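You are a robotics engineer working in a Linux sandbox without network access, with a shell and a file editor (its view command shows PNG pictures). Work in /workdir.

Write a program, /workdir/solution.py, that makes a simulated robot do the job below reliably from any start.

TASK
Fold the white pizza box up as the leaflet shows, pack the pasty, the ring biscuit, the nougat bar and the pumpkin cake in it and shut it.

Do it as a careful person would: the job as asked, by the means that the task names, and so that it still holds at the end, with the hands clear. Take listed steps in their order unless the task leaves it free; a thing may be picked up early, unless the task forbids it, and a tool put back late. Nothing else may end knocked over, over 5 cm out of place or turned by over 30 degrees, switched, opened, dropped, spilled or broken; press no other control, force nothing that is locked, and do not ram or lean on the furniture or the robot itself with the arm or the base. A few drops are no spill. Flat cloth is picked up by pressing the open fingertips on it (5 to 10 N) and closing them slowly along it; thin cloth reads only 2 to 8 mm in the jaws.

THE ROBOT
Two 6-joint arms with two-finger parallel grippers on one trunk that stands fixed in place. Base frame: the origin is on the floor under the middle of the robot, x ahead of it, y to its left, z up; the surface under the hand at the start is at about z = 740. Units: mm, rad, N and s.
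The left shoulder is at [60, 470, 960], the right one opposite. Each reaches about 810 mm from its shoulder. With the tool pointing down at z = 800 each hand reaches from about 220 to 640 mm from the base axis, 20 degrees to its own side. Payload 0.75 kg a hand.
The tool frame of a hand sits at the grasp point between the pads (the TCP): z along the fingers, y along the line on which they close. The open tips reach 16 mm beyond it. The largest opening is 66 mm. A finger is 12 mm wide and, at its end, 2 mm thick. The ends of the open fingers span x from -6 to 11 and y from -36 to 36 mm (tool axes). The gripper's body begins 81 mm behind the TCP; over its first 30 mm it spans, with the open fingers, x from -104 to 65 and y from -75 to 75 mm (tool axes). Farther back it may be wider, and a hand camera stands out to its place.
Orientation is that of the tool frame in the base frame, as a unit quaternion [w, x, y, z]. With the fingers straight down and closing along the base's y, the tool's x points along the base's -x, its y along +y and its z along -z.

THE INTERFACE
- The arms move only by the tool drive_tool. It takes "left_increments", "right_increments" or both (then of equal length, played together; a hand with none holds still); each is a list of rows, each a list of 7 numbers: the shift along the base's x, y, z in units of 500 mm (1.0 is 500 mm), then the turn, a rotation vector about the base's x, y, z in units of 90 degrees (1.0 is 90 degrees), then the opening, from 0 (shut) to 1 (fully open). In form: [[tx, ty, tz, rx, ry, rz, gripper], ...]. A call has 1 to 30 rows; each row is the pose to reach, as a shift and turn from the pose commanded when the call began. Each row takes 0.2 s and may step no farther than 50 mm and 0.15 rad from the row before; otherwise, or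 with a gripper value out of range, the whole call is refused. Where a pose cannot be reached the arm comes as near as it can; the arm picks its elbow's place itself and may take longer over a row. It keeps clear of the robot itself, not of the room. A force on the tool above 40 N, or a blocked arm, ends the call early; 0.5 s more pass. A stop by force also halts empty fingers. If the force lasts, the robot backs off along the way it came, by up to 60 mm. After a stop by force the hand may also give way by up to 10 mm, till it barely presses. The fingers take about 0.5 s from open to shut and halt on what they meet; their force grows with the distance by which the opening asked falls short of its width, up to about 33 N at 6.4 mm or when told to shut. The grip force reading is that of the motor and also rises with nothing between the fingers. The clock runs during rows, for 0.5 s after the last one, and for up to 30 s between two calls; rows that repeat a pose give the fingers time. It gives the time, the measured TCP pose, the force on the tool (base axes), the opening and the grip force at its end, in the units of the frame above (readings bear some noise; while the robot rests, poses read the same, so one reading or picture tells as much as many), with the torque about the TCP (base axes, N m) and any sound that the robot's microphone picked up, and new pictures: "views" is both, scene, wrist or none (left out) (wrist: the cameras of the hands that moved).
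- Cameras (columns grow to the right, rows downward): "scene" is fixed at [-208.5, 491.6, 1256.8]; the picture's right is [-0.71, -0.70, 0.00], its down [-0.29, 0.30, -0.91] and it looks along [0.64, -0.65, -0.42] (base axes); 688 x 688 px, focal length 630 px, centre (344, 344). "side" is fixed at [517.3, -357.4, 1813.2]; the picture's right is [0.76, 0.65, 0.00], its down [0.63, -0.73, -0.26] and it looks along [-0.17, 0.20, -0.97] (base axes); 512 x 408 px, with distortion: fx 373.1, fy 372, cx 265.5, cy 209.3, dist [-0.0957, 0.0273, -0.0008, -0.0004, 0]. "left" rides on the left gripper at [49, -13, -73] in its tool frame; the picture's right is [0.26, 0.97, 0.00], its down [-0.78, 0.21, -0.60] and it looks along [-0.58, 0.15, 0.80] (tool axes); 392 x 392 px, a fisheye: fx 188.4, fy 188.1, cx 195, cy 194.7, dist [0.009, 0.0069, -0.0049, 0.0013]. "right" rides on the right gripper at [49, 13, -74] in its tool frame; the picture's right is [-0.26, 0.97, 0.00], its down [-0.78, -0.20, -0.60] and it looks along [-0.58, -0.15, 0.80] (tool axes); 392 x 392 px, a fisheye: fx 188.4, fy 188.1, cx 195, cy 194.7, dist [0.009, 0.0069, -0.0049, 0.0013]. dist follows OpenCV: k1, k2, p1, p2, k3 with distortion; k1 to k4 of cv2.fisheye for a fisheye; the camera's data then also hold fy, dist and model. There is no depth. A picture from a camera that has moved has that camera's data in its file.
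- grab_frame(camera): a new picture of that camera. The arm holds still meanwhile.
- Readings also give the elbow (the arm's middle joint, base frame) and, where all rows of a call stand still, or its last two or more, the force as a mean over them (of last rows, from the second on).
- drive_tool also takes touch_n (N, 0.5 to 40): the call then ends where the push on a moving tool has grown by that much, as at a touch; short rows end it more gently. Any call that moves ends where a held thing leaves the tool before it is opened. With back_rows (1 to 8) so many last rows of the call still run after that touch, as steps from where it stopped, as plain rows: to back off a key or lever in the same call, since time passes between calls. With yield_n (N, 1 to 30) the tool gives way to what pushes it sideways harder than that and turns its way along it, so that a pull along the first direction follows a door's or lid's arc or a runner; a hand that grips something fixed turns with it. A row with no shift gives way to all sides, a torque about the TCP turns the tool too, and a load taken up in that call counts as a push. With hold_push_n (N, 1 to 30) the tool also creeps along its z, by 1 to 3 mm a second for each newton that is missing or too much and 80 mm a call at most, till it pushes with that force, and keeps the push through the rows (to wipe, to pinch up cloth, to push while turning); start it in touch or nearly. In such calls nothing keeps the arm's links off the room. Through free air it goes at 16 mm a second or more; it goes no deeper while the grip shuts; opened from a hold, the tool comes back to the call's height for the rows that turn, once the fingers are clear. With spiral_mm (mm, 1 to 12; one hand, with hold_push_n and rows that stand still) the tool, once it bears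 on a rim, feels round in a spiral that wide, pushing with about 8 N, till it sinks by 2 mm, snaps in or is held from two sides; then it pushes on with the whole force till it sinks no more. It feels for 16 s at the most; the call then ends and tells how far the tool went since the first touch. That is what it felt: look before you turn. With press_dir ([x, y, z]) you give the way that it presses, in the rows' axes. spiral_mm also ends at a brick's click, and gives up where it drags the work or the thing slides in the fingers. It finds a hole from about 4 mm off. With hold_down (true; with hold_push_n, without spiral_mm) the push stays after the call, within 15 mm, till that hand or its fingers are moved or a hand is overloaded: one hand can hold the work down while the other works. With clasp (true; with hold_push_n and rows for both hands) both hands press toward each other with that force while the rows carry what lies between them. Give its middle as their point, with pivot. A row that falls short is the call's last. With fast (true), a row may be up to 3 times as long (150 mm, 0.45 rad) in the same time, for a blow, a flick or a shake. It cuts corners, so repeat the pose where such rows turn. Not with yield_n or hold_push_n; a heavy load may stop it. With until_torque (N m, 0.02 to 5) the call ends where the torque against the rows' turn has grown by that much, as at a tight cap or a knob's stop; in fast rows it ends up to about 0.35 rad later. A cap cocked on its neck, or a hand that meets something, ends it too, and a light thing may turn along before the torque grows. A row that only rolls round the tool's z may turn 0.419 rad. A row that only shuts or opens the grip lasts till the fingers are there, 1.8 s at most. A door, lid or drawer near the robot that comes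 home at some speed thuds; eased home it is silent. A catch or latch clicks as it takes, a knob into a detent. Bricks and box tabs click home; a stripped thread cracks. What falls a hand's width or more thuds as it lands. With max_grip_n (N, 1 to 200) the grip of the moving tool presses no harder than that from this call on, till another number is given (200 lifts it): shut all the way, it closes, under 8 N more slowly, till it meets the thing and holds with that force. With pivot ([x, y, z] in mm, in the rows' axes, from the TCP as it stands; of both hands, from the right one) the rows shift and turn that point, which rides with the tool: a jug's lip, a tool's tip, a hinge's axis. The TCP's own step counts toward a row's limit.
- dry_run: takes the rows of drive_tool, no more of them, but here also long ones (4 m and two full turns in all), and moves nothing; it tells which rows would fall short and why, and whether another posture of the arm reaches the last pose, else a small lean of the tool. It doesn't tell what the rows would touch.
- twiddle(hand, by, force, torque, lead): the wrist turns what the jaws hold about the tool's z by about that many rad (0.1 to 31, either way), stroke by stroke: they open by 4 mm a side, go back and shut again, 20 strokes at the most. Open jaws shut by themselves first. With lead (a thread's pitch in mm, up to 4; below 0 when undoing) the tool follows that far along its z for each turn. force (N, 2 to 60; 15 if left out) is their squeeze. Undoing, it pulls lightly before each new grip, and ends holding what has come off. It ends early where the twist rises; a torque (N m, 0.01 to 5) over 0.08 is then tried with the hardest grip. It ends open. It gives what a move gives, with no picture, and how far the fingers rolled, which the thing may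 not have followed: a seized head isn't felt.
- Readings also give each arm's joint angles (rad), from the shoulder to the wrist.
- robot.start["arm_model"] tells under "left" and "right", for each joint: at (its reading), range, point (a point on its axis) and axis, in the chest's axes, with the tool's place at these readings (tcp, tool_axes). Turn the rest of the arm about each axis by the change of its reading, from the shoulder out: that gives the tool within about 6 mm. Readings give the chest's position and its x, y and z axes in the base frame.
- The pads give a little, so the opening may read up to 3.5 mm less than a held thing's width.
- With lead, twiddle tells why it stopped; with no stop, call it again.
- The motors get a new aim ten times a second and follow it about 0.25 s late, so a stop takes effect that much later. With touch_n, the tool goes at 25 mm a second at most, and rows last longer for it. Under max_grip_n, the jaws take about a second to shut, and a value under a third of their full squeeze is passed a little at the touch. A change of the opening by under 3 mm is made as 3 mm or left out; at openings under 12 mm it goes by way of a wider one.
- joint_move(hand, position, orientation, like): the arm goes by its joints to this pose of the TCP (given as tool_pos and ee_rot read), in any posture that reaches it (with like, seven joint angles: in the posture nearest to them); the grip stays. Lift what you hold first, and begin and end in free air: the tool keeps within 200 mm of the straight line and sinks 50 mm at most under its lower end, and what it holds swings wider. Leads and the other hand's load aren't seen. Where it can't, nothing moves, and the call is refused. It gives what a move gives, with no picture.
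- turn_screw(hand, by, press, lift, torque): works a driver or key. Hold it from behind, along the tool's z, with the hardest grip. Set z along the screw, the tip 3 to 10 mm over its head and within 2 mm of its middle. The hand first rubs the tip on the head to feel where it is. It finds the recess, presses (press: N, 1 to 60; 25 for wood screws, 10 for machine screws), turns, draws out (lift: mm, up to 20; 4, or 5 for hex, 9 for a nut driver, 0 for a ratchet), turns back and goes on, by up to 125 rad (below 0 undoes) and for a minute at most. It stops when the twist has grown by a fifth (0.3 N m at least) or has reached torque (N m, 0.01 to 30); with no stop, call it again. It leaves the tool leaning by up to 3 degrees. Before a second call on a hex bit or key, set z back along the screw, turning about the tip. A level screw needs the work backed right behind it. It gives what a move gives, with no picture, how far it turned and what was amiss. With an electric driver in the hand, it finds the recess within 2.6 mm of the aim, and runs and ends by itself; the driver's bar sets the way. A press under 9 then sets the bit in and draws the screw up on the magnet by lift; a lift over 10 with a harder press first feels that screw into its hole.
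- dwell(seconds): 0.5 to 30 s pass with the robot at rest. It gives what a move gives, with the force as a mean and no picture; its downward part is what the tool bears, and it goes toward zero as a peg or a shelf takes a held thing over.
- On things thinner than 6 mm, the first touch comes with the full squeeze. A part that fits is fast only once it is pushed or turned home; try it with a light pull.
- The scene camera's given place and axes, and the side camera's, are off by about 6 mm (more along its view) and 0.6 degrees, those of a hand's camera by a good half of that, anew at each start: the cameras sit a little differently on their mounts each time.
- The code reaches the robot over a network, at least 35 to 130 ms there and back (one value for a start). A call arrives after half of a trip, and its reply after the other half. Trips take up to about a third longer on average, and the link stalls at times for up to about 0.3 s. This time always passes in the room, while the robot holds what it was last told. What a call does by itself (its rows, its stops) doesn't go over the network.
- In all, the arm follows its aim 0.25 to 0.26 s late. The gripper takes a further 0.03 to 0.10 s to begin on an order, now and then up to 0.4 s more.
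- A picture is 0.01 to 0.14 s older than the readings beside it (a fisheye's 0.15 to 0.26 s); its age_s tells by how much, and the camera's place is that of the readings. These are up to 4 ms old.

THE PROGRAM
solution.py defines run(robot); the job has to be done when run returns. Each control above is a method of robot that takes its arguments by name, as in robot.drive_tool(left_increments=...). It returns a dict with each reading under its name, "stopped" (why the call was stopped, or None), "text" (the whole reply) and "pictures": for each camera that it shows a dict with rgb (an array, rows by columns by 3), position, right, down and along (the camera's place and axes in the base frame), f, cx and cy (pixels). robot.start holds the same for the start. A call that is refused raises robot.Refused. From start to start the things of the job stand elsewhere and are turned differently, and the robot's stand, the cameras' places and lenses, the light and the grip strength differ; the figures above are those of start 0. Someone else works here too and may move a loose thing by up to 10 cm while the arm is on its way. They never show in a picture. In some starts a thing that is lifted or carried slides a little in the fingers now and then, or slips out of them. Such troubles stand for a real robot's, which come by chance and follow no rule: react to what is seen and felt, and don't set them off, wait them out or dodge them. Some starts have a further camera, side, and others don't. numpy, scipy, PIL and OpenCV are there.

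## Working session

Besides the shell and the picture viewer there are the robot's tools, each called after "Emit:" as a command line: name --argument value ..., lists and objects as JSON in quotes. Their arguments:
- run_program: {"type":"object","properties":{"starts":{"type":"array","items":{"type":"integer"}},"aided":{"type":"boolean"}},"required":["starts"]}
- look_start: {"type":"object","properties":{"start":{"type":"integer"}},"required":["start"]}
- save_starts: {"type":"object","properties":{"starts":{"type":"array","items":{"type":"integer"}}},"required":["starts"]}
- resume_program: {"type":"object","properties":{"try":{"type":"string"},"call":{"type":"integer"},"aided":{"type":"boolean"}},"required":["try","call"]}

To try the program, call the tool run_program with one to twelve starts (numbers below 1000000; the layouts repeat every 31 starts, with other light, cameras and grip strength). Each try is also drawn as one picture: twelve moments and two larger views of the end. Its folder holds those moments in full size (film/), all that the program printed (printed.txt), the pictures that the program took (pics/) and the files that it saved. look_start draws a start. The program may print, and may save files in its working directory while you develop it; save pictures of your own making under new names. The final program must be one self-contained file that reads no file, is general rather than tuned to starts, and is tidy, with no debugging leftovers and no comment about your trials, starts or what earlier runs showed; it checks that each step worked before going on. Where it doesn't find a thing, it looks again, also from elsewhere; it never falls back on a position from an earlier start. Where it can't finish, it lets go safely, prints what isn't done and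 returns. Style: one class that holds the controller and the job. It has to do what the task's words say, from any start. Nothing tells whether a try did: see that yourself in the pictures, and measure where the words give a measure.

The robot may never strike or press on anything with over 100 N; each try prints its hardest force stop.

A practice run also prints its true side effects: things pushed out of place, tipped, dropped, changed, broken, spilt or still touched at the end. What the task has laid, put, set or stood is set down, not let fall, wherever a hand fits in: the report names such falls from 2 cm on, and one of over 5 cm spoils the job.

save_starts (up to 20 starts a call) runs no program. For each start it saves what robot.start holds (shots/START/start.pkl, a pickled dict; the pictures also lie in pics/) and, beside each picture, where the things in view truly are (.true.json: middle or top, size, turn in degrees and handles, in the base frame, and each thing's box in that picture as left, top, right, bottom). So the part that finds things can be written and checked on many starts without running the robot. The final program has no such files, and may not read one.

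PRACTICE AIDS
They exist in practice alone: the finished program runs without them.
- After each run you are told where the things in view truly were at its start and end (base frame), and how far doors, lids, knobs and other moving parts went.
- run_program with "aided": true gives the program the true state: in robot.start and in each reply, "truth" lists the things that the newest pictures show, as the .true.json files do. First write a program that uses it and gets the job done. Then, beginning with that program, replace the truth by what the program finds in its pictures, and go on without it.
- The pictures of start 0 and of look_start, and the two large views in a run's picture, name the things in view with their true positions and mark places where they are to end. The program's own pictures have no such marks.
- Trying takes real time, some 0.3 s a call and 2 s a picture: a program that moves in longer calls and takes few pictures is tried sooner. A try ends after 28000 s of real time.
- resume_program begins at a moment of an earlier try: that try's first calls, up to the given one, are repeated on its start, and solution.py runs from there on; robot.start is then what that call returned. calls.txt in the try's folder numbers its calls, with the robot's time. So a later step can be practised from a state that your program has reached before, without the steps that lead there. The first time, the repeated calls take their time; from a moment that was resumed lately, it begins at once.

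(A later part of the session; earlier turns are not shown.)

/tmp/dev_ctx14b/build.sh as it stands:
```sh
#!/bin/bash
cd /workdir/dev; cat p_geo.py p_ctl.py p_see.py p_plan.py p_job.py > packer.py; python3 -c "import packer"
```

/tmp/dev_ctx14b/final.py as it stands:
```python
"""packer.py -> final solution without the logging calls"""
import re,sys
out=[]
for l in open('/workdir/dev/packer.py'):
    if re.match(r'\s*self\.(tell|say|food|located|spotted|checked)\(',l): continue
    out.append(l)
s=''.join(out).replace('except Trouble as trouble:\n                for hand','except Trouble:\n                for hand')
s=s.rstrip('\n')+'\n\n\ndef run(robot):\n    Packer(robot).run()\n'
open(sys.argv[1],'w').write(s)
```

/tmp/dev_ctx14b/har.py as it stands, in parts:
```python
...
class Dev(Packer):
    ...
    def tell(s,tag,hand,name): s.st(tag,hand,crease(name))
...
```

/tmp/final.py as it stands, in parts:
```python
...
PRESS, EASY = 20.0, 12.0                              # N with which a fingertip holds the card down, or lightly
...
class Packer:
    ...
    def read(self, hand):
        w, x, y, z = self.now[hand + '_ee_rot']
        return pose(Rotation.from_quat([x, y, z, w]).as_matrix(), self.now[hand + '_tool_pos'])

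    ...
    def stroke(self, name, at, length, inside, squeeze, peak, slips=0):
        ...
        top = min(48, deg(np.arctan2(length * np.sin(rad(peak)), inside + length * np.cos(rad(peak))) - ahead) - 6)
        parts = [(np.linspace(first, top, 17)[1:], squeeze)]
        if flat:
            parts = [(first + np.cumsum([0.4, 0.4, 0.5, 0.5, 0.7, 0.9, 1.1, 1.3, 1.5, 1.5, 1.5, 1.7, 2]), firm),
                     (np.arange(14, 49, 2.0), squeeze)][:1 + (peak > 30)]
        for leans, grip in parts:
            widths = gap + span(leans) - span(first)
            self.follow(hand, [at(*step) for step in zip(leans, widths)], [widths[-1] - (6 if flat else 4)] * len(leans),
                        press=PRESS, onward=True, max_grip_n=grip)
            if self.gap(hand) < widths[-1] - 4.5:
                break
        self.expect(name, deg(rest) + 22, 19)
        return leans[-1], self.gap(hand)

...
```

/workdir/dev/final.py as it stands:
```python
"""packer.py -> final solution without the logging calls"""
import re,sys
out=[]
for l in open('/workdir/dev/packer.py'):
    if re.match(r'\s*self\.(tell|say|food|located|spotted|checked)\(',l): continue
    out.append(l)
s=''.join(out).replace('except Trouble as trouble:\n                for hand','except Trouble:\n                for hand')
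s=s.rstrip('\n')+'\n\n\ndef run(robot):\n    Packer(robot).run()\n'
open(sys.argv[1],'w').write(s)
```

```bash
cd /workdir/dev; for k in 345 347 399 400 379 380; do echo "== $k"; grep -B5 -A1 "^STOP.*F at" ../runs/099_start$k/full.txt | cut -c1-170; done; echo; grep -A12 "== folding the front wall" ../runs/099_start366/full.txt | cut -c1-170;  grep -A12 "== folding the front wall" ../runs/099_start357/full.txt | cut -c1-170
```

```text
== 345
loc 364 [-0.   0.5  0. ] 0.87 Rs84>83
check 367 right 75 0.85
down 10.3 rest 0 [-8.6  0.6  2.3] [56.7  0.5  0.4] g 65.3 0.0 F [ 5.  6. 13.] Ls85 Rs84 Lf87 Rf90 F0 A85 B1 box [ 403.5 -248.7] -6
close 62.0 [-8.8  0.4  2.3] [51.8  0.3  0.8] g 60.6 8.3 F [ 9.  8. 15.] Ls85 Rs84 Lf87 Rf90 F1 A93 B1 box [ 403.6 -248.4] -6
roll 12 60.4 [-9.   0.8  2.5] [49.4  0.9 15.3] g 59.8 8.0 F [ 7.  6. 16.] Ls85 Rs84 Lf87 Rf90 F17 A93 B1 box [ 403.5 -248.6] -6
STOP 372 row 15 (right hand): F at 40 N 
again 372 the right hand was held up
== 347
check 435 right 89 0.89
down 10.3 rest 0 [-11.   -2.3   2.4] [53.1 -2.2  0.4] g 64.2 0.2 F [ 5.  3. 15.] Ls85 Rs84 Lf86 Rf88 F0 A88 B2 box [ 396.8 -251.2] -8
close 62.0 [-9.9 -2.2  2.5] [51.9 -2.1  1.1] g 61.8 10.5 F [ 7.  9. 16.] Ls85 Rs84 Lf86 Rf88 F1 A93 B2 box [ 396.2 -252.2] -8
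roll 12 61.5 [-7.6 -1.7  2.7] [49.5 -1.9 14.7] g 58.4 6.7 F [ 6.  7. 15.] Ls85 Rs84 Lf86 Rf88 F16 A97 B2 box [ 394.8 -254.6] -7
roll 48 57.6 [-7.9 -1.6  3.4] [28.1 -2.2 43.1] g 53.6 2.5 F [ 5.  2. 21.] Ls85 Rs84 Lf86 Rf88 F56 A97 B1 box [ 394.8 -254.6] -7
STOP 443 row 2 (right hand): F at 40 N 
again 443 the right hand was held up
loc 456 [0.4 1.4 0.1] 0.85 Ls85>84 Rs84>83 Lf86>96 Lb88>88 Rf88>96 Rb82>87 A88>93 F20>19
check 458 right 287 0.90
down 13.1 rest 19 [-11.8  -1.    2.6] [53.3 -0.8  0.4] g 65.2 0.0 F [ 6.  4. 11.] Ls85 Rs84 Lf86 Rf88 F20 A88 B2 box [ 393.2 -254.6] -8
close 59.7 [-11.7  -0.8   2.3] [44.2 -0.4  0. ] g 56.0 1.9 F [ 4.  4. 15.] Ls85 Rs84 Lf86 Rf88 F24 A88 B2 box [ 393.2 -254.8] -8
roll 45 51.6 [-12.7  -1.1   3.4] [19.7 -1.6 34.7] g 45.0 0.1 F [ 2. -4. 22.] Ls84 Rs84 Lf97 Rf98 F84 A79 B1 box [ 392.6 -255.2] -8
STOP 466 row 2 (right hand): F at 40 N 
again 466 the right hand was held up
== 399
check 413 right 104 0.94
down 10.3 rest 0 [-9.5 -1.2  1.9] [53.9 -1.2 -0.2] g 63.4 0.0 F [ 0. -1. 10.] Ls84 Rs81 Lf87 Rf88 F0 A88 B2 box [ 403.8 -250.8] -7
close 62.0 [-9.8 -1.3  1.8] [51.8 -1.4  0. ] g 61.6 7.4 F [ 7.  8. 16.] Ls84 Rs81 Lf87 Rf88 F0 A93 B2 box [ 403.8 -250.5] -7
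roll 12 61.3 [-9.8 -1.3  2.1] [49.6 -1.5 15.1] g 60.8 8.6 F [ 7.  7. 16.] Ls84 Rs81 Lf87 Rf88 F17 A93 B2 box [ 403.6 -250.9] -7
roll 48 57.5 [-10.3  -1.3   3. ] [26.6 -1.7 43.9] g 55.1 2.4 F [ 2.  1. 21.] Ls84 Rs81 Lf87 Rf91 F60 A96 B1 box [ 403.6 -250.9] -7
STOP 419 row 1 (right hand): F at 47 N 
again 419 the right hand was held up
== 400
down 10.3 rest 0 [-8.7  1.1  1.9] [57.2  0.9 -0.5] g 66.0 0.3 F [ 5.  2. 15.] Ls82 Rs81 Lf85 Rf88 F0 A86 B2 box [ 405.1 -259. ] -7
close 62.0 [-7.9  1.1  1.7] [52.5  0.9 -0.2] g 60.4 8.4 F [ 6.  7. 16.] Ls82 Rs81 Lf85 Rf88 F0 A92 B2 box [ 405.1 -258. ] -7
roll 12 60.2 [-8.4  1.4  1.9] [50.   1.2 14.1] g 59.7 8.1 F [ 5.  5. 17.] Ls82 Rs81 Lf85 Rf88 F16 A92 B2 box [ 405.1 -258. ] -7
STOP 408 row 18 (right hand): slip
roll 48 56.8 [-0.1  1.8  2.8] [32.6  1.2 38.9] g 48.8 0.1 F [ 4.  6. 18.] Ls82 Rs81 Lf84 Rf88 F29 A106 B2 box [ 404.  -262.6] -7
STOP 410 row 15 (right hand): F at 40 N 
again 410 the right hand was held up
== 379
check 364 right 93 0.92
down 10.3 rest 0 [-10.3  -1.1   2.9] [54.6 -0.5  1. ] g 64.9 0.0 F [ 7.  7. 16.] Ls82 Rs82 Lf85 Rf89 F0 A87 B2 box [ 366.9 -278. ] -13
close 62.0 [-10.2  -1.1   3.1] [51.5 -0.5  1.6] g 61.7 8.3 F [ 6.  8. 17.] Ls82 Rs82 Lf85 Rf89 F1 A93 B2 box [ 366.9 -278.3] -13
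roll 12 61.4 [-10.3  -1.2   3.1] [49.2 -0.5 16. ] g 60.9 8.1 F [ 7.  6. 18.] Ls82 Rs82 Lf85 Rf89 F17 A93 B2 box [ 366.9 -278.3] -13
roll 48 57.6 [-11.2  -1.4   4. ] [26.1 -1.  45. ] g 55.5 1.5 F [ 2. -1. 24.] Ls82 Rs82 Lf89 Rf89 F59 A96 B1 box [ 365.9 -279.1] -13
STOP 371 row 2 (right hand): F at 44 N 
again 371 the right hand was held up
== 380
loc 463 [ 0.3 -0.2 -0.1] 0.98 Rs80>80
check 466 right 79 0.95
down 10.3 rest 0 [-11.1   0.4   1.6] [54.5  0.3 -0.6] g 65.6 0.1 F [ 4.  4. 12.] Ls85 Rs80 Lf86 Rf88 F0 A85 B2 box [ 395.2 -257.1] -7
close 62.0 [-10.8   0.1   1.7] [52.1  0.2 -0.4] g 63.0 9.1 F [ 7.  8. 16.] Ls85 Rs80 Lf86 Rf88 F0 A93 B2 box [ 395.2 -257.1] -7
roll 12 62.7 [-11.2   0.3   2.1] [49.5  0.3 14.9] g 62.1 7.8 F [ 7.  6. 16.] Ls85 Rs80 Lf86 Rf88 F17 A93 B2 box [ 395.2 -257. ] -7
STOP 471 row 18 (right hand): F at 40 N 
again 471 the right hand was held up

== folding the front wall up
loc 413 [-0.  -0.1  0. ] 0.91 Ls84>82
check 416 right 116 0.95
down 10.3 rest 0 [-12.    1.7   1.9] [53.5  2.1 -0.5] g 65.5 0.0 F [ 6.  7. 14.] Ls84 Rs85 Lf86 Rf90 F0 A83 B1 box [ 398.1 -254.5] -7
close 62.0 [-11.8   1.7   1.7] [51.7  2.1 -0.6] g 63.5 9.0 F [ 4.  6. 16.] Ls84 Rs85 Lf86 Rf90 F0 A92 B1 box [ 398.1 -254.5] -7
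roll 12 63.2 [-11.8   1.6   2.1] [49.4  2.  15. ] g 62.5 9.1 F [ 5.  3. 19.] Ls84 Rs85 Lf86 Rf90 F18 A92 B1 box [ 398.1 -254.4] -7
roll 48 58.5 [-5.1  1.3  3.7] [30.2  1.3 42.8] g 52.7 1.6 F [ 2.  5. 19.] Ls83 Rs85 Lf86 Rf90 F54 A94 B1 box [ 397.2 -257.7] -7
STOP 422 row 3 (right hand): slip
loc 434 [0.1 0.3 0. ] 0.81 F25>24
check 436 right 277 0.88
down 14.8 rest 24 [-16.1   0.8   1.8] [49.7  1.  -0.5] g 65.8 0.1 F [ 5.  3. 13.] Ls83 Rs85 Lf86 Rf90 F25 A84 B2 box [ 397.2 -258.7] -7
close 59.1 [-14.1   0.7   2. ] [43.2  0.8  0.3] g 57.3 6.5 F [ 4.  4. 16.] Ls83 Rs85 Lf86 Rf90 F27 A84 B2 box [ 397.  -259.7] -7
roll 39 50.7 [-9.2  0.5  3.3] [26.5  0.4 32.6] g 46.1 0.1 F [ 4.  5. 18.] Ls83 Rs85 Lf88 Rf90 F74 A82 B1 box [ 396.4 -262.1] -6
== folding the front wall up
loc 393 [-0.2 -1.  -0. ] 0.94 Rs81>80
check 396 right 194 0.95
down 10.3 rest 0 [-11.9   0.2   2.1] [53.1  0.2 -0.1] g 65.0 0.0 F [ 4.  3. 11.] Ls81 Rs81 Lf85 Rf88 F-0 A87 B2 box [ 406.4 -251.8] -6
close 62.0 [-11.5   0.1   2.1] [51.7 -0.   0.2] g 63.3 8.9 F [ 7.  9. 17.] Ls81 Rs80 Lf85 Rf88 F0 A93 B2 box [ 405.9 -252.5] -6
roll 12 63.0 [-11.5   0.3   2.3] [49.6  0.2 15.1] g 62.4 8.5 F [ 4.  6. 20.] Ls81 Rs80 Lf85 Rf88 F17 A93 B2 box [ 405.9 -252.9] -6
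roll 48 58.4 [-11.3   0.5   2.8] [26. -0. 44.] g 55.6 2.4 F [ 4.  2. 20.] Ls81 Rs80 Lf87 Rf88 F60 A93 B1 box [ 405.9 -252.9] -6
loc 412 [ 0.5  0.9 -0.2] 0.82 F23>22
check 414 right 279 0.91
down 14.2 rest 22 [-12.9   0.    1.9] [50.9 -0.1 -0. ] g 63.8 0.0 F [ 8.  8. 14.] Ls81 Rs81 Lf85 Rf88 F23 A88 B2 box [ 405.1 -252.1] -6
close 59.3 [-13.    0.2   2.1] [45.   0.2  0.1] g 58.0 5.9 F [ 5.  7. 17.] Ls81 Rs81 Lf85 Rf88 F23 A88 B2 box [ 404.9 -252.1] -6
roll 41 51.0 [-8.3  1.2  2.6] [23.9  0.5 30.8] g 42.8 0.1 F [ 6.  4. 20.] Ls81 Rs81 Lf92 Rf93 F80 A73 B0 box [ 403.9 -255.1] -6
loc 432 [ 0.4  0.2 -0.2] 0.78 F40>37
```

```bash
cd /workdir/dev; python - <<'E'
s=open('p_job.py').read()
s=s.replace("""                        press=PRESS, onward=True, max_grip_n=grip)
            self.tell(f'roll""","""                        press=np.interp(leans, [24, 48], [PRESS, PRESS - 5]), onward=True, max_grip_n=grip)
            self.tell(f'roll""")
open('p_job.py','w').write(s)
E
sh build.sh; python final.py /tmp/final.py; cat > lint.py <<'E'
import ast,sys,collections
src=open(sys.argv[1]).read();t=ast.parse(src)
loads=collections.Counter(n.id for n in ast.walk(t) if isinstance(n,ast.Name) and isinstance(n.ctx,ast.Load))
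attrs=collections.Counter(n.attr for n in ast.walk(t) if isinstance(n,ast.Attribute) and isinstance(n.ctx,ast.Load))
for n in t.body:
    if isinstance(n,ast.FunctionDef) and not loads[n.name]: print('unused fn',n.name)
    if isinstance(n,ast.Assign):
        for x in ast.walk(n):
            if isinstance(x,ast.Name) and isinstance(x.ctx,ast.Store) and not loads[x.id]: print('unused const',x.id)
    if isinstance(n,ast.ClassDef):
        ms={m.name for m in n.body if isinstance(m,ast.FunctionDef)}
        for m in ms:
            if not attrs[m]: print('unused method',m)
        st={x.attr for x in ast.walk(n) if isinstance(x,ast.Attribute) and isinstance(x.ctx,ast.Store)}
        for x in ast.walk(n):
            if isinstance(x,ast.Attribute) and isinstance(x.value,ast.Name) and x.value.id=='self' and x.attr not in ms|st: print('undefined',x.attr,x.lineno)
for f in ast.walk(t):
    if isinstance(f,ast.FunctionDef):
        L={n.id for n in ast.walk(f) if isinstance(n,ast.Name) and isinstance(n.ctx,ast.Load)}
        for n in ast.walk(f):
            if isinstance(n,ast.Name) and isinstance(n.ctx,ast.Store) and n.id not in L and n.id!='_': print('unused var',f.name,n.id,n.lineno)
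        for a in f.args.args:
            if a.arg not in L: print('unused arg',f.name,a.arg)
print('long',[(i+1,len(l)) for i,l in enumerate(src.split('\n')) if len(l)>124])
E
python lint.py /tmp/final.py; grep -n "truth\|print(\|open(" /tmp/final.py; cp /tmp/final.py /workdir/solution.py; cp -r /workdir/dev /tmp/dev_ctx15a
```

```text
unused const _
unused method __init__
long [(413, 125), (500, 127), (688, 125), (1034, 126), (1529, 128), (1876, 126)]
1933:            print(f'Stopped while {name}: {trouble}. Not done: {", ".join(undone + ["shutting the box"])}.')
1939:            print('The box is folded, packed and shut.')
```

Emit:
run_program --starts '[1000,1001,1002,1003,1004,1005,1006,1007,1008,1009,1010,1011]' --aided false

```text
start 1000: the program ran to its end; ended at 2204 s after 965 calls; force stops 0; side effects: none; picture: runs/100_start1000/film.png
truly, at the start (base frame, mm): white pizza box middle [334.0, -201.0, 741.0], turned 165.0 degrees; pasty middle [378.0, 140.0, 754.0], turned -159.0 degrees; white pizza box inside top [334.0, -203.0, 742.0], turned 165.0 degrees; ring biscuit middle [368.0, 217.0, 753.0], turned -163.0 degrees; nougat bar middle [331.0, 277.0, 753.0], turned -166.0 degrees; pumpkin cake middle [324.0, 336.0, 754.0], turned -161.0 degrees; baking sheet middle [350.0, 235.0, 744.0], turned -163.0 degrees; white pizza box front wall middle [365.0, -84.0, 741.0], turned to -0.0 degrees (shut 90.0, open 0.0); white pizza box wall top middle [372.0, -57.0, 741.0], turned to -0.0 degrees (shut 90.0, open 0.0); white pizza box inner wall middle [379.0, -30.0, 741.0], turned to 0.0 degrees (shut 90.0, open 0.0); white pizza box right front ear middle [252.0, -54.0, 741.0], turned to -0.0 degrees (shut 90.0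, open 0.0); white pizza box right side middle [221.0, -172.0, 741.0], turned to 0.0 degrees (shut 90.0, open 0.0); white pizza box left front ear middle [477.0, -113.0, 741.0], turned to -0.0 degrees (shut 90.0, open 0.0); white pizza box left side middle [447.0, -231.0, 741.0], turned to 0.0 degrees (shut 90.0, open 0.0); white pizza box back wall middle [303.0, -318.0, 741.0], turned to -0.0 degrees (shut 90.0, open 0.0); white pizza box right back ear middle [191.0, -288.0, 741.0], turned to 0.0 degrees (shut 90.0, open 0.0)
truly, at the end (base frame, mm): white pizza box middle [335.0, -73.0, 741.0], turned -170.0 degrees; pasty middle [374.0, -108.0, 753.0], turned -80.0 degrees; white pizza box inside top [335.0, -75.0, 742.0], turned -170.0 degrees; ring biscuit middle [301.0, -37.0, 751.0], turned 161.0 degrees; nougat bar middle [304.0, -117.0, 751.0], turned -80.0 degrees; pumpkin cake middle [362.0, -29.0, 752.0], turned -80.0 degrees; baking sheet middle [350.0, 235.0, 744.0], turned -163.0 degrees; white pizza box right back ear middle [288.0, -174.0, 767.0], turned to 92.3 degrees (shut 90.0, open 0.0); white pizza box back wall middle [352.0, -168.0, 767.0], turned to 87.9 degrees (shut 90.0, open 0.0); white pizza box left back ear middle [414.0, -152.0, 767.0], turned to 93.0 degrees (shut 90.0, open 0.0); white pizza box lid middle [336.0, -79.0, 793.0], turned to 91.2 degrees (shut 90.0, open 0.0); white pizza box right lid wing middle [250.0, -90.0, 773.0], turned to 89.8 degrees (shut 90.0, open 0.0); white pizza box right side middle [245.0, -89.0, 767.0], turned to 89.5 degrees (shut 90.0, open 0.0); white pizza box left lid wing middle [421.0, -61.0, 773.0], turned to 92.6 degrees (shut 90.0, open 0.0); white pizza box left side middle [425.0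, -58.0, 767.0], turned to 89.5 degrees (shut 90.0, open 0.0); white pizza box wall top middle [319.0, 18.0, 792.0], turned to 88.3 degrees (shut 90.0, open 0.0)
truly, parts that move: white pizza box front wall turns from 90 (shut) to 0 (open) degrees: -0 at the start, -0.1 to 90.5 on the way, 89.4 at the end; white pizza box wall top turns from 90 (shut) to 0 (open) degrees: -0 at the start, -0 to 143.7 on the way, 88.3 at the end; white pizza box inner wall turns from 90 (shut) to 0 (open) degrees: 0 at the start, 0 to 106.8 on the way, 90.8 at the end; white pizza box right front ear turns from 90 (shut) to 0 (open) degrees: -0 at the start, -7.7 to 153.5 on the way, 89.6 at the end; white pizza box right side turns from 90 (shut) to 0 (open) degrees: 0 at the start, 0 to 139.6 on the way, 89.5 at the end; white pizza box left front ear turns from 90 (shut) to 0 (open) degrees: -0 at the start, -8.6 to 148.8 on the way, 89.6 at the end; white pizza box left side turns from 90 (shut) to 0 (open) degrees: 0 at the start, 0 to 140 on the way, 89.5 at the end; white pizza box back wall turns from 90 (shut) to 0 (open) degrees: -0 at the start, -2.7 to 90.9 on the way, 87.9 at the end
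The box is folded, packed and shut.

start 1001: the program ran to its end; ended at 2402 s after 1060 calls; force stops 0; side effects: none; picture: runs/100_start1001/film.png
truly, at the start (base frame, mm): white pizza box middle [426.0, -159.0, 741.0], turned 161.0 degrees; pasty middle [343.0, 133.0, 754.0], turned 109.0 degrees; white pizza box inside top [426.0, -160.0, 742.0], turned 161.0 degrees; ring biscuit middle [420.0, 141.0, 753.0], turned 105.0 degrees; nougat bar middle [481.0, 175.0, 753.0], turned 102.0 degrees; pumpkin cake middle [540.0, 181.0, 754.0], turned 107.0 degrees; baking sheet middle [438.0, 158.0, 744.0], turned 105.0 degrees; white pizza box right side middle [315.0, -122.0, 741.0], turned to 0.0 degrees (shut 90.0, open 0.0); white pizza box right back ear middle [278.0, -236.0, 741.0], turned to 0.0 degrees (shut 90.0, open 0.0); white pizza box right front ear middle [354.0, -6.0, 741.0], turned to -0.0 degrees (shut 90.0, open 0.0); white pizza box back wall middle [388.0, -273.0, 741.0], turned to -0.0 degrees (shut 90.0, open 0.0); white pizza box front wall middle [465.0, -44.0, 741.0], turned to -0.0 degrees (shut 90.0, open 0.0); white pizza box inner wall middle [482.0, 9.0, 741.0], turned to 0.0 degrees (shut 90.0, open 0.0); white pizza box wall top middle [473.0, -17.0, 741.0], turned to -0.0 degrees (shut 90.0, open 0.0); white pizza box left side middle [537.0, -196.0, 741.0], turned to 0.0 degrees (shut 90.0, open 0.0); white pizza box right lid wing middle [248.0, -353.0, 741.0], turned to 0.0 degrees (shut 90.0, open 0.0)
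truly, at the end (base frame, mm): white pizza box middle [404.0, -194.0, 741.0], turned -175.0 degrees; pasty middle [438.0, -233.0, 753.0], turned 93.0 degrees; white pizza box inside top [404.0, -195.0, 742.0], turned -175.0 degrees; ring biscuit middle [372.0, -158.0, 751.0], turned 78.0 degrees; nougat bar middle [370.0, -237.0, 751.0], turned 94.0 degrees; pumpkin cake middle [435.0, -155.0, 752.0], turned 94.0 degrees; white pizza box right back ear middle [348.0, -291.0, 766.0], turned to 90.1 degrees (shut 90.0, open 0.0); white pizza box back wall middle [412.0, -290.0, 767.0], turned to 87.7 degrees (shut 90.0, open 0.0); white pizza box lid middle [405.0, -200.0, 794.0], turned to 91.0 degrees (shut 90.0, open 0.0); white pizza box right lid wing middle [317.0, -203.0, 774.0], turned to 89.7 degrees (shut 90.0, open 0.0); white pizza box right side middle [313.0, -201.0, 767.0], turned to 89.8 degrees (shut 90.0, open 0.0); white pizza box left back ear middle [475.0, -280.0, 767.0], turned to 92.1 degrees (shut 90.0, open 0.0); white pizza box left lid wing middle [489.0, -189.0, 774.0], turned to 97.6 degrees (shut 90.0, open 0.0); white pizza box left side middle [496.0, -186.0, 767.0], turned to 89.5 degrees (shut 90.0, open 0.0); white pizza box wall top middle [397.0, -101.0, 792.0], turned to 90.6 degrees (shut 90.0, open 0.0); white pizza box lid flap middle [398.0, -108.0, 775.0], turned to 88.6 degrees (shut 90.0, open 0.0)
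truly, parts that move: white pizza box right side turns from 90 (shut) to 0 (open) degrees: 0 at the start, 0 to 136.8 on the way, 89.8 at the end; white pizza box right back ear turns from 90 (shut) to 0 (open) degrees: 0 at the start, -2.3 to 158.5 on the way, 90.1 at the end; white pizza box right front ear turns from 90 (shut) to 0 (open) degrees: -0 at the start, -2.4 to 150.1 on the way, 89.6 at the end; white pizza box back wall turns from 90 (shut) to 0 (open) degrees: -0 at the start, -2.9 to 90.8 on the way, 87.7 at the end; white pizza box front wall turns from 90 (shut) to 0 (open) degrees: -0 at the start, -0.1 to 90.7 on the way, 89.4 at the end; white pizza box inner wall turns from 90 (shut) to 0 (open) degrees: 0 at the start, 0 to 107.9 on the way, 88.6 at the end; white pizza box wall top turns from 90 (shut) to 0 (open) degrees: -0 at the start, -0 to 146.5 on the way, 90.6 at the end; white pizza box left side turns from 90 (shut) to 0 (open) degrees: 0 at the start, 0 to 143.1 on the way, 89.5 at the end
The box is folded, packed and shut.

start 1002: the program ran to its end; ended at 1537 s after 627 calls; force stops 0; side effects: none; picture: runs/100_start1002/film.png
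truly, at the start (base frame, mm): white pizza box middle [394.0, -94.0, 741.0], turned -175.0 degrees; pasty middle [403.0, 208.0, 754.0], turned 116.0 degrees; white pizza box inside top [394.0, -96.0, 742.0], turned -175.0 degrees; ring biscuit middle [479.0, 225.0, 753.0], turned 112.0 degrees; nougat bar middle [536.0, 267.0, 753.0], turned 109.0 degrees; pumpkin cake middle [593.0, 279.0, 754.0], turned 114.0 degrees; baking sheet middle [495.0, 244.0, 744.0], turned 112.0 degrees; white pizza box right front ear middle [268.0, 18.0, 741.0], turned to -0.0 degrees (shut 90.0, open 0.0); white pizza box right side middle [278.0, -104.0, 741.0], turned to 0.0 degrees (shut 90.0, open 0.0); white pizza box front wall middle [384.0, 26.0, 741.0], turned to -0.0 degrees (shut 90.0, open 0.0); white pizza box inner wall middle [380.0, 82.0, 741.0], turned to 0.0 degrees (shut 90.0, open 0.0); white pizza box wall top middle [382.0, 54.0, 741.0], turned to -0.0 degrees (shut 90.0, open 0.0); white pizza box right back ear middle [288.0, -224.0, 741.0], turned to 0.0 degrees (shut 90.0, open 0.0); white pizza box back wall middle [404.0, -215.0, 741.0], turned to -0.0 degrees (shut 90.0, open 0.0); white pizza box left front ear middle [500.0, 37.0, 741.0], turned to -0.0 degrees (shut 90.0, open 0.0); white pizza box left side middle [510.0, -85.0, 741.0], turned to 0.0 degrees (shut 90.0, open 0.0)
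truly, at the end (base frame, mm): white pizza box middle [375.0, -231.0, 741.0], turned 176.0 degrees; pasty middle [403.0, 208.0, 754.0], turned 116.0 degrees; white pizza box inside top [375.0, -232.0, 743.0], turned 176.0 degrees; ring biscuit middle [479.0, 225.0, 753.0], turned 112.0 degrees; nougat bar middle [536.0, 267.0, 753.0], turned 109.0 degrees; pumpkin cake middle [593.0, 279.0, 754.0], turned 114.0 degrees; white pizza box right back ear middle [299.0, -323.0, 771.0], turned to 80.9 degrees (shut 90.0, open 0.0); white pizza box left back ear middle [435.0, -329.0, 769.0], turned to 87.5 degrees (shut 90.0, open 0.0); white pizza box back wall middle [367.0, -352.0, 741.0], turned to -0.0 degrees (shut 90.0, open 0.0); white pizza box right side middle [279.0, -224.0, 766.0], turned to 78.5 degrees (shut 90.0, open 0.0); white pizza box lid middle [358.0, -468.0, 741.0], turned to 0.0 degrees (shut 90.0, open 0.0); white pizza box right lid wing middle [251.0, -463.0, 741.0], turned to 0.1 degrees (shut 90.0, open 0.0); white pizza box left side middle [469.0, -238.0, 766.0], turned to 83.7 degrees (shut 90.0, open 0.0); white pizza box inner wall middle [383.0, -123.0, 797.0], turned to 28.6 degrees (shut 90.0, open 0.0); white pizza box right front ear middle [315.0, -131.0, 772.0], turned to 86.2 degrees (shut 90.0, open 0.0); white pizza box left lid wing middle [465.0, -479.0, 741.0], turned to 0.1 degrees (shut 90.0, open 0.0)
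truly, parts that move: white pizza box right front ear turns from 90 (shut) to 0 (open) degrees: -0 at the start, -1.4 to 148 on the way, 86.2 at the end; white pizza box right side turns from 90 (shut) to 0 (open) degrees: 0 at the start, 0 to 134.4 on the way, 78.5 at the end; white pizza box front wall turns from 90 (shut) to 0 (open) degrees: -0 at the start, -0.1 to 91.5 on the way, 45.8 at the end; white pizza box inner wall turns from 90 (shut) to 0 (open) degrees: 0 at the start, 0 to 65.9 on the way, 28.6 at the end; white pizza box wall top turns from 90 (shut) to 0 (open) degrees: -0 at the start, -0 to 152.5 on the way, 69.2 at the end; white pizza box right back ear turns from 90 (shut) to 0 (open) degrees: 0 at the start, -1.4 to 140.5 on the way, 80.9 at the end; white pizza box back wall turns from 90 (shut) to 0 (open) degrees: -0 at the start, -0.2 to -0 on the way, -0 at the end; white pizza box left front ear turns from 90 (shut) to 0 (open) degrees: -0 at the start, -9.8 to 147.9 on the way, 86 at the end
Stopped while rolling the inner wall over: the inner wall does not go down. Not done: folding the box, packing the pasty, packing the nougat bar, packing the pumpkin cake, packing the ring biscuit, shutting the box.

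start 1003: the program ran to its end; ended at 2206 s after 957 calls; force stops 0; side effects: none; picture: runs/100_start1003/film.png
truly, at the start (base frame, mm): white pizza box middle [346.0, -313.0, 741.0], turned -161.0 degrees; pasty middle [348.0, 168.0, 754.0], turned 47.0 degrees; white pizza box inside top [347.0, -314.0, 742.0], turned -161.0 degrees; ring biscuit middle [392.0, 104.0, 753.0], turned 43.0 degrees; nougat bar middle [451.0, 67.0, 753.0], turned 40.0 degrees; pumpkin cake middle [484.0, 17.0, 754.0], turned 45.0 degrees; baking sheet middle [416.0, 96.0, 744.0], turned 43.0 degrees; white pizza box inner wall middle [288.0, -146.0, 741.0], turned to 0.0 degrees (shut 90.0, open 0.0); white pizza box wall top middle [297.0, -172.0, 741.0], turned to -0.0 degrees (shut 90.0, open 0.0); white pizza box front wall middle [307.0, -199.0, 741.0], turned to -0.0 degrees (shut 90.0, open 0.0); white pizza box left front ear middle [416.0, -159.0, 741.0], turned to -0.0 degrees (shut 90.0, open 0.0); white pizza box right front ear middle [196.0, -236.0, 741.0], turned to -0.0 degrees (shut 90.0, open 0.0); white pizza box left side middle [456.0, -275.0, 741.0], turned to 0.0 degrees (shut 90.0, open 0.0); white pizza box right side middle [236.0, -351.0, 741.0], turned to 0.0 degrees (shut 90.0, open 0.0); white pizza box back wall middle [386.0, -427.0, 741.0], turned to -0.0 degrees (shut 90.0, open 0.0); white pizza box left back ear middle [496.0, -388.0, 741.0], turned to 0.0 degrees (shut 90.0, open 0.0)
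truly, at the end (base frame, mm): white pizza box middle [402.0, -192.0, 741.0], turned -175.0 degrees; pasty middle [441.0, -231.0, 753.0], turned 95.0 degrees; white pizza box inside top [402.0, -193.0, 742.0], turned -175.0 degrees; ring biscuit middle [372.0, -158.0, 751.0], turned -3.0 degrees; nougat bar middle [371.0, -239.0, 751.0], turned 96.0 degrees; pumpkin cake middle [437.0, -154.0, 752.0], turned 96.0 degrees; white pizza box back wall middle [411.0, -288.0, 767.0], turned to 87.8 degrees (shut 90.0, open 0.0); white pizza box lid middle [403.0, -198.0, 793.0], turned to 91.3 degrees (shut 90.0, open 0.0); white pizza box right lid wing middle [316.0, -202.0, 773.0], turned to 89.8 degrees (shut 90.0, open 0.0); white pizza box right side middle [311.0, -200.0, 767.0], turned to 89.6 degrees (shut 90.0, open 0.0); white pizza box left back ear middle [474.0, -277.0, 767.0], turned to 92.4 degrees (shut 90.0, open 0.0); white pizza box left lid wing middle [488.0, -186.0, 773.0], turned to 94.1 degrees (shut 90.0, open 0.0); white pizza box left side middle [493.0, -183.0, 767.0], turned to 89.5 degrees (shut 90.0, open 0.0); white pizza box wall top middle [394.0, -99.0, 792.0], turned to 89.7 degrees (shut 90.0, open 0.0); white pizza box right front ear middle [332.0, -105.0, 767.0], turned to 89.6 degrees (shut 90.0, open 0.0); white pizza box lid flap middle [394.0, -106.0, 774.0], turned to 88.4 degrees (shut 90.0, open 0.0)
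truly, parts that move: white pizza box inner wall turns from 90 (shut) to 0 (open) degrees: 0 at the start, 0 to 106.8 on the way, 89.5 at the end; white pizza box wall top turns from 90 (shut) to 0 (open) degrees: -0 at the start, -0 to 140.1 on the way, 89.7 at the end; white pizza box front wall turns from 90 (shut) to 0 (open) degrees: -0 at the start, -0.1 to 90.5 on the way, 89.4 at the end; white pizza box left front ear turns from 90 (shut) to 0 (open) degrees: -0 at the start, -5.3 to 147 on the way, 89.6 at the end; white pizza box right front ear turns from 90 (shut) to 0 (open) degrees: -0 at the start, -5.7 to 151.6 on the way, 89.6 at the end; white pizza box left side turns from 90 (shut) to 0 (open) degrees: 0 at the start, 0 to 138.4 on the way, 89.5 at the end; white pizza box right side turns from 90 (shut) to 0 (open) degrees: 0 at the start, 0 to 138.6 on the way, 89.6 at the end; white pizza box back wall turns from 90 (shut) to 0 (open) degrees: -0 at the start, -0.2 to 90.7 on the way, 87.8 at the end
The box is folded, packed and shut.

start 1004: the program ran to its end; ended at 2269 s after 974 calls; force stops 1, the hardest at 40 N; side effects: none; picture: runs/100_start1004/film.png
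truly, at the start (base frame, mm): white pizza box middle [408.0, -245.0, 741.0], turned 163.0 degrees; pasty middle [383.0, 122.0, 754.0], turned 79.0 degrees; white pizza box inside top [407.0, -246.0, 742.0], turned 163.0 degrees; ring biscuit middle [454.0, 90.0, 753.0], turned 75.0 degrees; nougat bar middle [524.0, 90.0, 753.0], turned 72.0 degrees; pumpkin cake middle [577.0, 65.0, 754.0], turned 77.0 degrees; white pizza box right side middle [296.0, -210.0, 741.0], turned to 0.0 degrees (shut 90.0, open 0.0); white pizza box front wall middle [444.0, -129.0, 741.0], turned to 0.0 degrees (shut 90.0, open 0.0); white pizza box right front ear middle [333.0, -94.0, 741.0], turned to 0.0 degrees (shut 90.0, open 0.0); baking sheet middle [478.0, 96.0, 744.0], turned 75.0 degrees; white pizza box wall top middle [452.0, -102.0, 741.0], turned to 0.0 degrees (shut 90.0, open 0.0); white pizza box back wall middle [372.0, -360.0, 741.0], turned to -0.0 degrees (shut 90.0, open 0.0); white pizza box right back ear middle [261.0, -325.0, 741.0], turned to 0.0 degrees (shut 90.0, open 0.0); white pizza box inner wall middle [460.0, -76.0, 741.0], turned to 0.0 degrees (shut 90.0, open 0.0); white pizza box left side middle [519.0, -279.0, 741.0], turned to -0.0 degrees (shut 90.0, open 0.0); white pizza box left front ear middle [555.0, -163.0, 741.0], turned to 0.0 degrees (shut 90.0, open 0.0)
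truly, at the end (base frame, mm): white pizza box middle [326.0, -83.0, 741.0], turned -176.0 degrees; pasty middle [362.0, -121.0, 753.0], turned 93.0 degrees; white pizza box inside top [326.0, -84.0, 742.0], turned -176.0 degrees; ring biscuit middle [296.0, -48.0, 751.0], turned 49.0 degrees; nougat bar middle [294.0, -130.0, 751.0], turned 95.0 degrees; pumpkin cake middle [360.0, -48.0, 752.0], turned 94.0 degrees; white pizza box back wall middle [334.0, -179.0, 767.0], turned to 87.8 degrees (shut 90.0, open 0.0); white pizza box right back ear middle [270.0, -179.0, 767.0], turned to 91.9 degrees (shut 90.0, open 0.0); white pizza box left back ear middle [397.0, -169.0, 767.0], turned to 92.8 degrees (shut 90.0, open 0.0); white pizza box lid middle [327.0, -89.0, 794.0], turned to 90.5 degrees (shut 90.0, open 0.0); white pizza box right lid wing middle [240.0, -91.0, 774.0], turned to 90.3 degrees (shut 90.0, open 0.0); white pizza box left lid wing middle [413.0, -78.0, 774.0], turned to 92.4 degrees (shut 90.0, open 0.0); white pizza box right side middle [235.0, -90.0, 767.0], turned to 89.5 degrees (shut 90.0, open 0.0); white pizza box left side middle [418.0, -76.0, 767.0], turned to 89.5 degrees (shut 90.0, open 0.0); baking sheet middle [476.0, 97.0, 744.0], turned 74.0 degrees; box leaflet middle [691.0, -387.0, 873.0], turned -83.0 degrees
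truly, parts that move: white pizza box right side turns from 90 (shut) to 0 (open) degrees: 0 at the start, 0 to 140 on the way, 89.5 at the end; white pizza box front wall turns from 90 (shut) to 0 (open) degrees: 0 at the start, -0.1 to 90.5 on the way, 89.4 at the end; white pizza box right front ear turns from 90 (shut) to 0 (open) degrees: 0 at the start, -8.5 to 153.1 on the way, 89.6 at the end; white pizza box wall top turns from 90 (shut) to 0 (open) degrees: 0 at the start, 0 to 145.5 on the way, 87.8 at the end; white pizza box back wall turns from 90 (shut) to 0 (open) degrees: -0 at the start, -0.3 to 90.7 on the way, 87.8 at the end; white pizza box right back ear turns from 90 (shut) to 0 (open) degrees: 0 at the start, -8.5 to 155.2 on the way, 91.9 at the end; white pizza box inner wall turns from 90 (shut) to 0 (open) degrees: 0 at the start, 0 to 105.8 on the way, 91.3 at the end; white pizza box left side turns from 90 (shut) to 0 (open) degrees: -0 at the start, -0 to 139.2 on the way, 89.5 at the end
The box is folded, packed and shut.

start 1005: the program ran to its end; ended at 2243 s after 965 calls; force stops 0; side effects: none; picture: runs/100_start1005/film.png
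truly, at the start (base frame, mm): white pizza box middle [500.0, -231.0, 741.0], turned -163.0 degrees; pasty middle [502.0, 204.0, 754.0], turned 94.0 degrees; white pizza box inside top [501.0, -232.0, 742.0], turned -163.0 degrees; ring biscuit middle [579.0, 193.0, 753.0], turned 90.0 degrees; nougat bar middle [646.0, 211.0, 753.0], turned 87.0 degrees; pumpkin cake middle [705.0, 201.0, 754.0], turned 92.0 degrees; white pizza box right front ear middle [354.0, -147.0, 741.0], turned to -0.0 degrees (shut 90.0, open 0.0); white pizza box front wall middle [465.0, -115.0, 741.0], turned to -0.0 degrees (shut 90.0, open 0.0); white pizza box wall top middle [457.0, -88.0, 741.0], turned to -0.0 degrees (shut 90.0, open 0.0); white pizza box inner wall middle [449.0, -62.0, 741.0], turned to 0.0 degrees (shut 90.0, open 0.0); white pizza box right side middle [388.0, -264.0, 741.0], turned to 0.0 degrees (shut 90.0, open 0.0); white pizza box left front ear middle [577.0, -81.0, 741.0], turned to -0.0 degrees (shut 90.0, open 0.0); white pizza box left side middle [612.0, -198.0, 741.0], turned to 0.0 degrees (shut 90.0, open 0.0); white pizza box right back ear middle [423.0, -380.0, 741.0], turned to 0.0 degrees (shut 90.0, open 0.0); white pizza box back wall middle [535.0, -347.0, 741.0], turned to -0.0 degrees (shut 90.0, open 0.0); white pizza box left back ear middle [646.0, -313.0, 741.0], turned to 0.0 degrees (shut 90.0, open 0.0)
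truly, at the end (base frame, mm): white pizza box middle [412.0, -192.0, 741.0], turned 180.0 degrees; pasty middle [446.0, -232.0, 753.0], turned 88.0 degrees; ring biscuit middle [387.0, -154.0, 751.0], turned 40.0 degrees; nougat bar middle [377.0, -235.0, 751.0], turned 89.0 degrees; pumpkin cake middle [450.0, -154.0, 752.0], turned 90.0 degrees; white pizza box right back ear middle [348.0, -283.0, 767.0], turned to 92.8 degrees (shut 90.0, open 0.0); white pizza box back wall middle [412.0, -289.0, 767.0], turned to 87.8 degrees (shut 90.0, open 0.0); white pizza box lid middle [412.0, -198.0, 794.0], turned to 90.9 degrees (shut 90.0, open 0.0); white pizza box right lid wing middle [325.0, -193.0, 774.0], turned to 89.8 degrees (shut 90.0, open 0.0); white pizza box left back ear middle [476.0, -284.0, 767.0], turned to 93.1 degrees (shut 90.0, open 0.0); white pizza box right side middle [321.0, -191.0, 767.0], turned to 89.5 degrees (shut 90.0, open 0.0); white pizza box left lid wing middle [497.0, -195.0, 774.0], turned to 96.3 degrees (shut 90.0, open 0.0); white pizza box left side middle [504.0, -193.0, 767.0], turned to 89.5 degrees (shut 90.0, open 0.0); white pizza box wall top middle [413.0, -99.0, 792.0], turned to 87.7 degrees (shut 90.0, open 0.0); white pizza box lid flap middle [413.0, -106.0, 775.0], turned to 88.7 degrees (shut 90.0, open 0.0); white pizza box right front ear middle [351.0, -99.0, 767.0], turned to 89.6 degrees (shut 90.0, open 0.0)
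truly, parts that move: white pizza box right front ear turns from 90 (shut) to 0 (open) degrees: -0 at the start, -8.7 to 153.1 on the way, 89.6 at the end; white pizza box front wall turns from 90 (shut) to 0 (open) degrees: -0 at the start, -0.1 to 90.5 on the way, 89.4 at the end; white pizza box wall top turns from 90 (shut) to 0 (open) degrees: -0 at the start, -0 to 149.5 on the way, 87.7 at the end; white pizza box inner wall turns from 90 (shut) to 0 (open) degrees: 0 at the start, 0 to 105.4 on the way, 91.5 at the end; white pizza box right side turns from 90 (shut) to 0 (open) degrees: 0 at the start, 0 to 140.1 on the way, 89.5 at the end; white pizza box left front ear turns from 90 (shut) to 0 (open) degrees: -0 at the start, -7 to 146.5 on the way, 89.6 at the end; white pizza box left side turns from 90 (shut) to 0 (open) degrees: 0 at the start, 0 to 139.2 on the way, 89.5 at the end; white pizza box right back ear turns from 90 (shut) to 0 (open) degrees: 0 at the start, -8.7 to 157.2 on the way, 92.8 at the end
The box is folded, packed and shut.

start 1006: the program ran to its end; ended at 2197 s after 968 calls; force stops 0; side effects: none; picture: runs/100_start1006/film.png
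truly, at the start (base frame, mm): white pizza box middle [368.0, -240.0, 741.0], turned 178.0 degrees; pasty middle [555.0, 115.0, 754.0], turned -79.0 degrees; white pizza box inside top [368.0, -241.0, 742.0], turned 178.0 degrees; ring biscuit middle [477.0, 117.0, 753.0], turned -83.0 degrees; nougat bar middle [412.0, 91.0, 753.0], turned -86.0 degrees; pumpkin cake middle [353.0, 94.0, 754.0], turned -81.0 degrees; baking sheet middle [457.0, 103.0, 744.0], turned -83.0 degrees; white pizza box front wall middle [373.0, -119.0, 741.0], turned to -0.0 degrees (shut 90.0, open 0.0); white pizza box wall top middle [374.0, -91.0, 741.0], turned to -0.0 degrees (shut 90.0, open 0.0); white pizza box inner wall middle [375.0, -63.0, 741.0], turned to 0.0 degrees (shut 90.0, open 0.0); white pizza box right front ear middle [257.0, -113.0, 741.0], turned to -0.0 degrees (shut 90.0, open 0.0); white pizza box right side middle [252.0, -235.0, 741.0], turned to -0.0 degrees (shut 90.0, open 0.0); white pizza box left front ear middle [489.0, -122.0, 741.0], turned to -0.0 degrees (shut 90.0, open 0.0); white pizza box left side middle [485.0, -244.0, 741.0], turned to 0.0 degrees (shut 90.0, open 0.0); white pizza box back wall middle [364.0, -361.0, 741.0], turned to -0.0 degrees (shut 90.0, open 0.0); white pizza box right back ear middle [247.0, -355.0, 741.0], turned to 0.0 degrees (shut 90.0, open 0.0)
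truly, at the end (base frame, mm): white pizza box middle [410.0, -183.0, 741.0], turned -175.0 degrees; pasty middle [448.0, -221.0, 753.0], turned -87.0 degrees; white pizza box inside top [410.0, -184.0, 742.0], turned -175.0 degrees; ring biscuit middle [380.0, -148.0, 751.0], turned -128.0 degrees; nougat bar middle [380.0, -227.0, 751.0], turned -84.0 degrees; pumpkin cake middle [444.0, -141.0, 752.0], turned -85.0 degrees; white pizza box right back ear middle [355.0, -281.0, 767.0], turned to 90.8 degrees (shut 90.0, open 0.0); white pizza box back wall middle [419.0, -279.0, 767.0], turned to 87.9 degrees (shut 90.0, open 0.0); white pizza box lid middle [411.0, -189.0, 793.0], turned to 91.2 degrees (shut 90.0, open 0.0); white pizza box right lid wing middle [323.0, -193.0, 773.0], turned to 89.4 degrees (shut 90.0, open 0.0); white pizza box right side middle [319.0, -191.0, 767.0], turned to 89.5 degrees (shut 90.0, open 0.0); white pizza box left back ear middle [482.0, -268.0, 767.0], turned to 93.1 degrees (shut 90.0, open 0.0); white pizza box left lid wing middle [496.0, -177.0, 773.0], turned to 94.1 degrees (shut 90.0, open 0.0); white pizza box left side middle [501.0, -174.0, 767.0], turned to 89.5 degrees (shut 90.0, open 0.0); white pizza box wall top middle [402.0, -90.0, 792.0], turned to 88.3 degrees (shut 90.0, open 0.0); white pizza box right front ear middle [340.0, -96.0, 767.0], turned to 89.6 degrees (shut 90.0, open 0.0)
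truly, parts that move: white pizza box front wall turns from 90 (shut) to 0 (open) degrees: -0 at the start, -0.1 to 90.8 on the way, 89.4 at the end; white pizza box wall top turns from 90 (shut) to 0 (open) degrees: -0 at the start, -0 to 151.3 on the way, 88.3 at the end; white pizza box inner wall turns from 90 (shut) to 0 (open) degrees: 0 at the start, 0 to 106.7 on the way, 90.9 at the end; white pizza box right front ear turns from 90 (shut) to 0 (open) degrees: -0 at the start, -6.4 to 151.5 on the way, 89.6 at the end; white pizza box right side turns from 90 (shut) to 0 (open) degrees: -0 at the start, -0 to 139 on the way, 89.5 at the end; white pizza box left front ear turns from 90 (shut) to 0 (open) degrees: -0 at the start, -6.1 to 147.5 on the way, 89.6 at the end; white pizza box left side turns from 90 (shut) to 0 (open) degrees: 0 at the start, 0 to 138.8 on the way, 89.5 at the end; white pizza box back wall turns from 90 (shut) to 0 (open) degrees: -0 at the start, -1 to 90.8 on the way, 87.9 at the end
The box is folded, packed and shut.

start 1007: the program ran to its end; ended at 2202 s after 982 calls; force stops 1, the hardest at 40 N; side effects: none; picture: runs/100_start1007/film.png
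truly, at the start (base frame, mm): white pizza box middle [384.0, -156.0, 741.0], turned -170.0 degrees; pasty middle [612.0, 100.0, 754.0], turned -114.0 degrees; white pizza box inside top [384.0, -157.0, 742.0], turned -170.0 degrees; ring biscuit middle [550.0, 147.0, 753.0], turned -118.0 degrees; nougat bar middle [482.0, 163.0, 753.0], turned -121.0 degrees; pumpkin cake middle [435.0, 200.0, 754.0], turned -116.0 degrees; white pizza box front wall middle [363.0, -36.0, 741.0], turned to -0.0 degrees (shut 90.0, open 0.0); white pizza box wall top middle [359.0, -9.0, 741.0], turned to -0.0 degrees (shut 90.0, open 0.0); white pizza box right front ear middle [248.0, -55.0, 741.0], turned to -0.0 degrees (shut 90.0, open 0.0); white pizza box inner wall middle [354.0, 19.0, 741.0], turned to 0.0 degrees (shut 90.0, open 0.0); white pizza box right side middle [269.0, -175.0, 741.0], turned to 0.0 degrees (shut 90.0, open 0.0); baking sheet middle [525.0, 147.0, 744.0], turned -118.0 degrees; white pizza box left front ear middle [478.0, -16.0, 741.0], turned to -0.0 degrees (shut 90.0, open 0.0); white pizza box left side middle [499.0, -136.0, 741.0], turned to 0.0 degrees (shut 90.0, open 0.0); white pizza box back wall middle [404.0, -275.0, 741.0], turned to -0.0 degrees (shut 90.0, open 0.0); white pizza box right back ear middle [289.0, -294.0, 741.0], turned to 0.0 degrees (shut 90.0, open 0.0)
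truly, at the end (base frame, mm): white pizza box middle [402.0, -190.0, 741.0], turned -175.0 degrees; pasty middle [436.0, -228.0, 753.0], turned -79.0 degrees; white pizza box inside top [402.0, -192.0, 742.0], turned -175.0 degrees; ring biscuit middle [370.0, -157.0, 751.0], turned -104.0 degrees; nougat bar middle [369.0, -233.0, 751.0], turned -85.0 degrees; pumpkin cake middle [434.0, -153.0, 752.0], turned -85.0 degrees; white pizza box right back ear middle [346.0, -288.0, 767.0], turned to 90.8 degrees (shut 90.0, open 0.0); white pizza box back wall middle [410.0, -286.0, 767.0], turned to 87.8 degrees (shut 90.0, open 0.0); white pizza box lid middle [402.0, -196.0, 793.0], turned to 91.3 degrees (shut 90.0, open 0.0); white pizza box right lid wing middle [315.0, -200.0, 773.0], turned to 90.1 degrees (shut 90.0, open 0.0); white pizza box right side middle [311.0, -198.0, 767.0], turned to 89.4 degrees (shut 90.0, open 0.0); white pizza box left back ear middle [473.0, -276.0, 767.0], turned to 92.6 degrees (shut 90.0, open 0.0); white pizza box left lid wing middle [487.0, -185.0, 773.0], turned to 95.2 degrees (shut 90.0, open 0.0); white pizza box left side middle [493.0, -183.0, 767.0], turned to 89.5 degrees (shut 90.0, open 0.0); white pizza box wall top middle [394.0, -97.0, 792.0], turned to 87.1 degrees (shut 90.0, open 0.0); white pizza box right front ear middle [332.0, -103.0, 767.0], turned to 89.6 degrees (shut 90.0, open 0.0)
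truly, parts that move: white pizza box front wall turns from 90 (shut) to 0 (open) degrees: -0 at the start, -0.1 to 90.8 on the way, 89.4 at the end; white pizza box wall top turns from 90 (shut) to 0 (open) degrees: -0 at the start, -0 to 146.4 on the way, 87.1 at the end; white pizza box right front ear turns from 90 (shut) to 0 (open) degrees: -0 at the start, -4 to 149.9 on the way, 89.6 at the end; white pizza box inner wall turns from 90 (shut) to 0 (open) degrees: 0 at the start, 0 to 107.1 on the way, 92.1 at the end; white pizza box right side turns from 90 (shut) to 0 (open) degrees: 0 at the start, 0 to 138.2 on the way, 89.4 at the end; white pizza box left front ear turns from 90 (shut) to 0 (open) degrees: -0 at the start, -6.6 to 148.4 on the way, 89.6 at the end; white pizza box left side turns from 90 (shut) to 0 (open) degrees: 0 at the start, 0 to 139 on the way, 89.5 at the end; white pizza box back wall turns from 90 (shut) to 0 (open) degrees: -0 at the start, -2.7 to 90.7 on the way, 87.8 at the end
The box is folded, packed and shut.

start 1008: the program ran to its end; ended at 2286 s after 1013 calls; force stops 0; side effects: none; picture: runs/100_start1008/film.png
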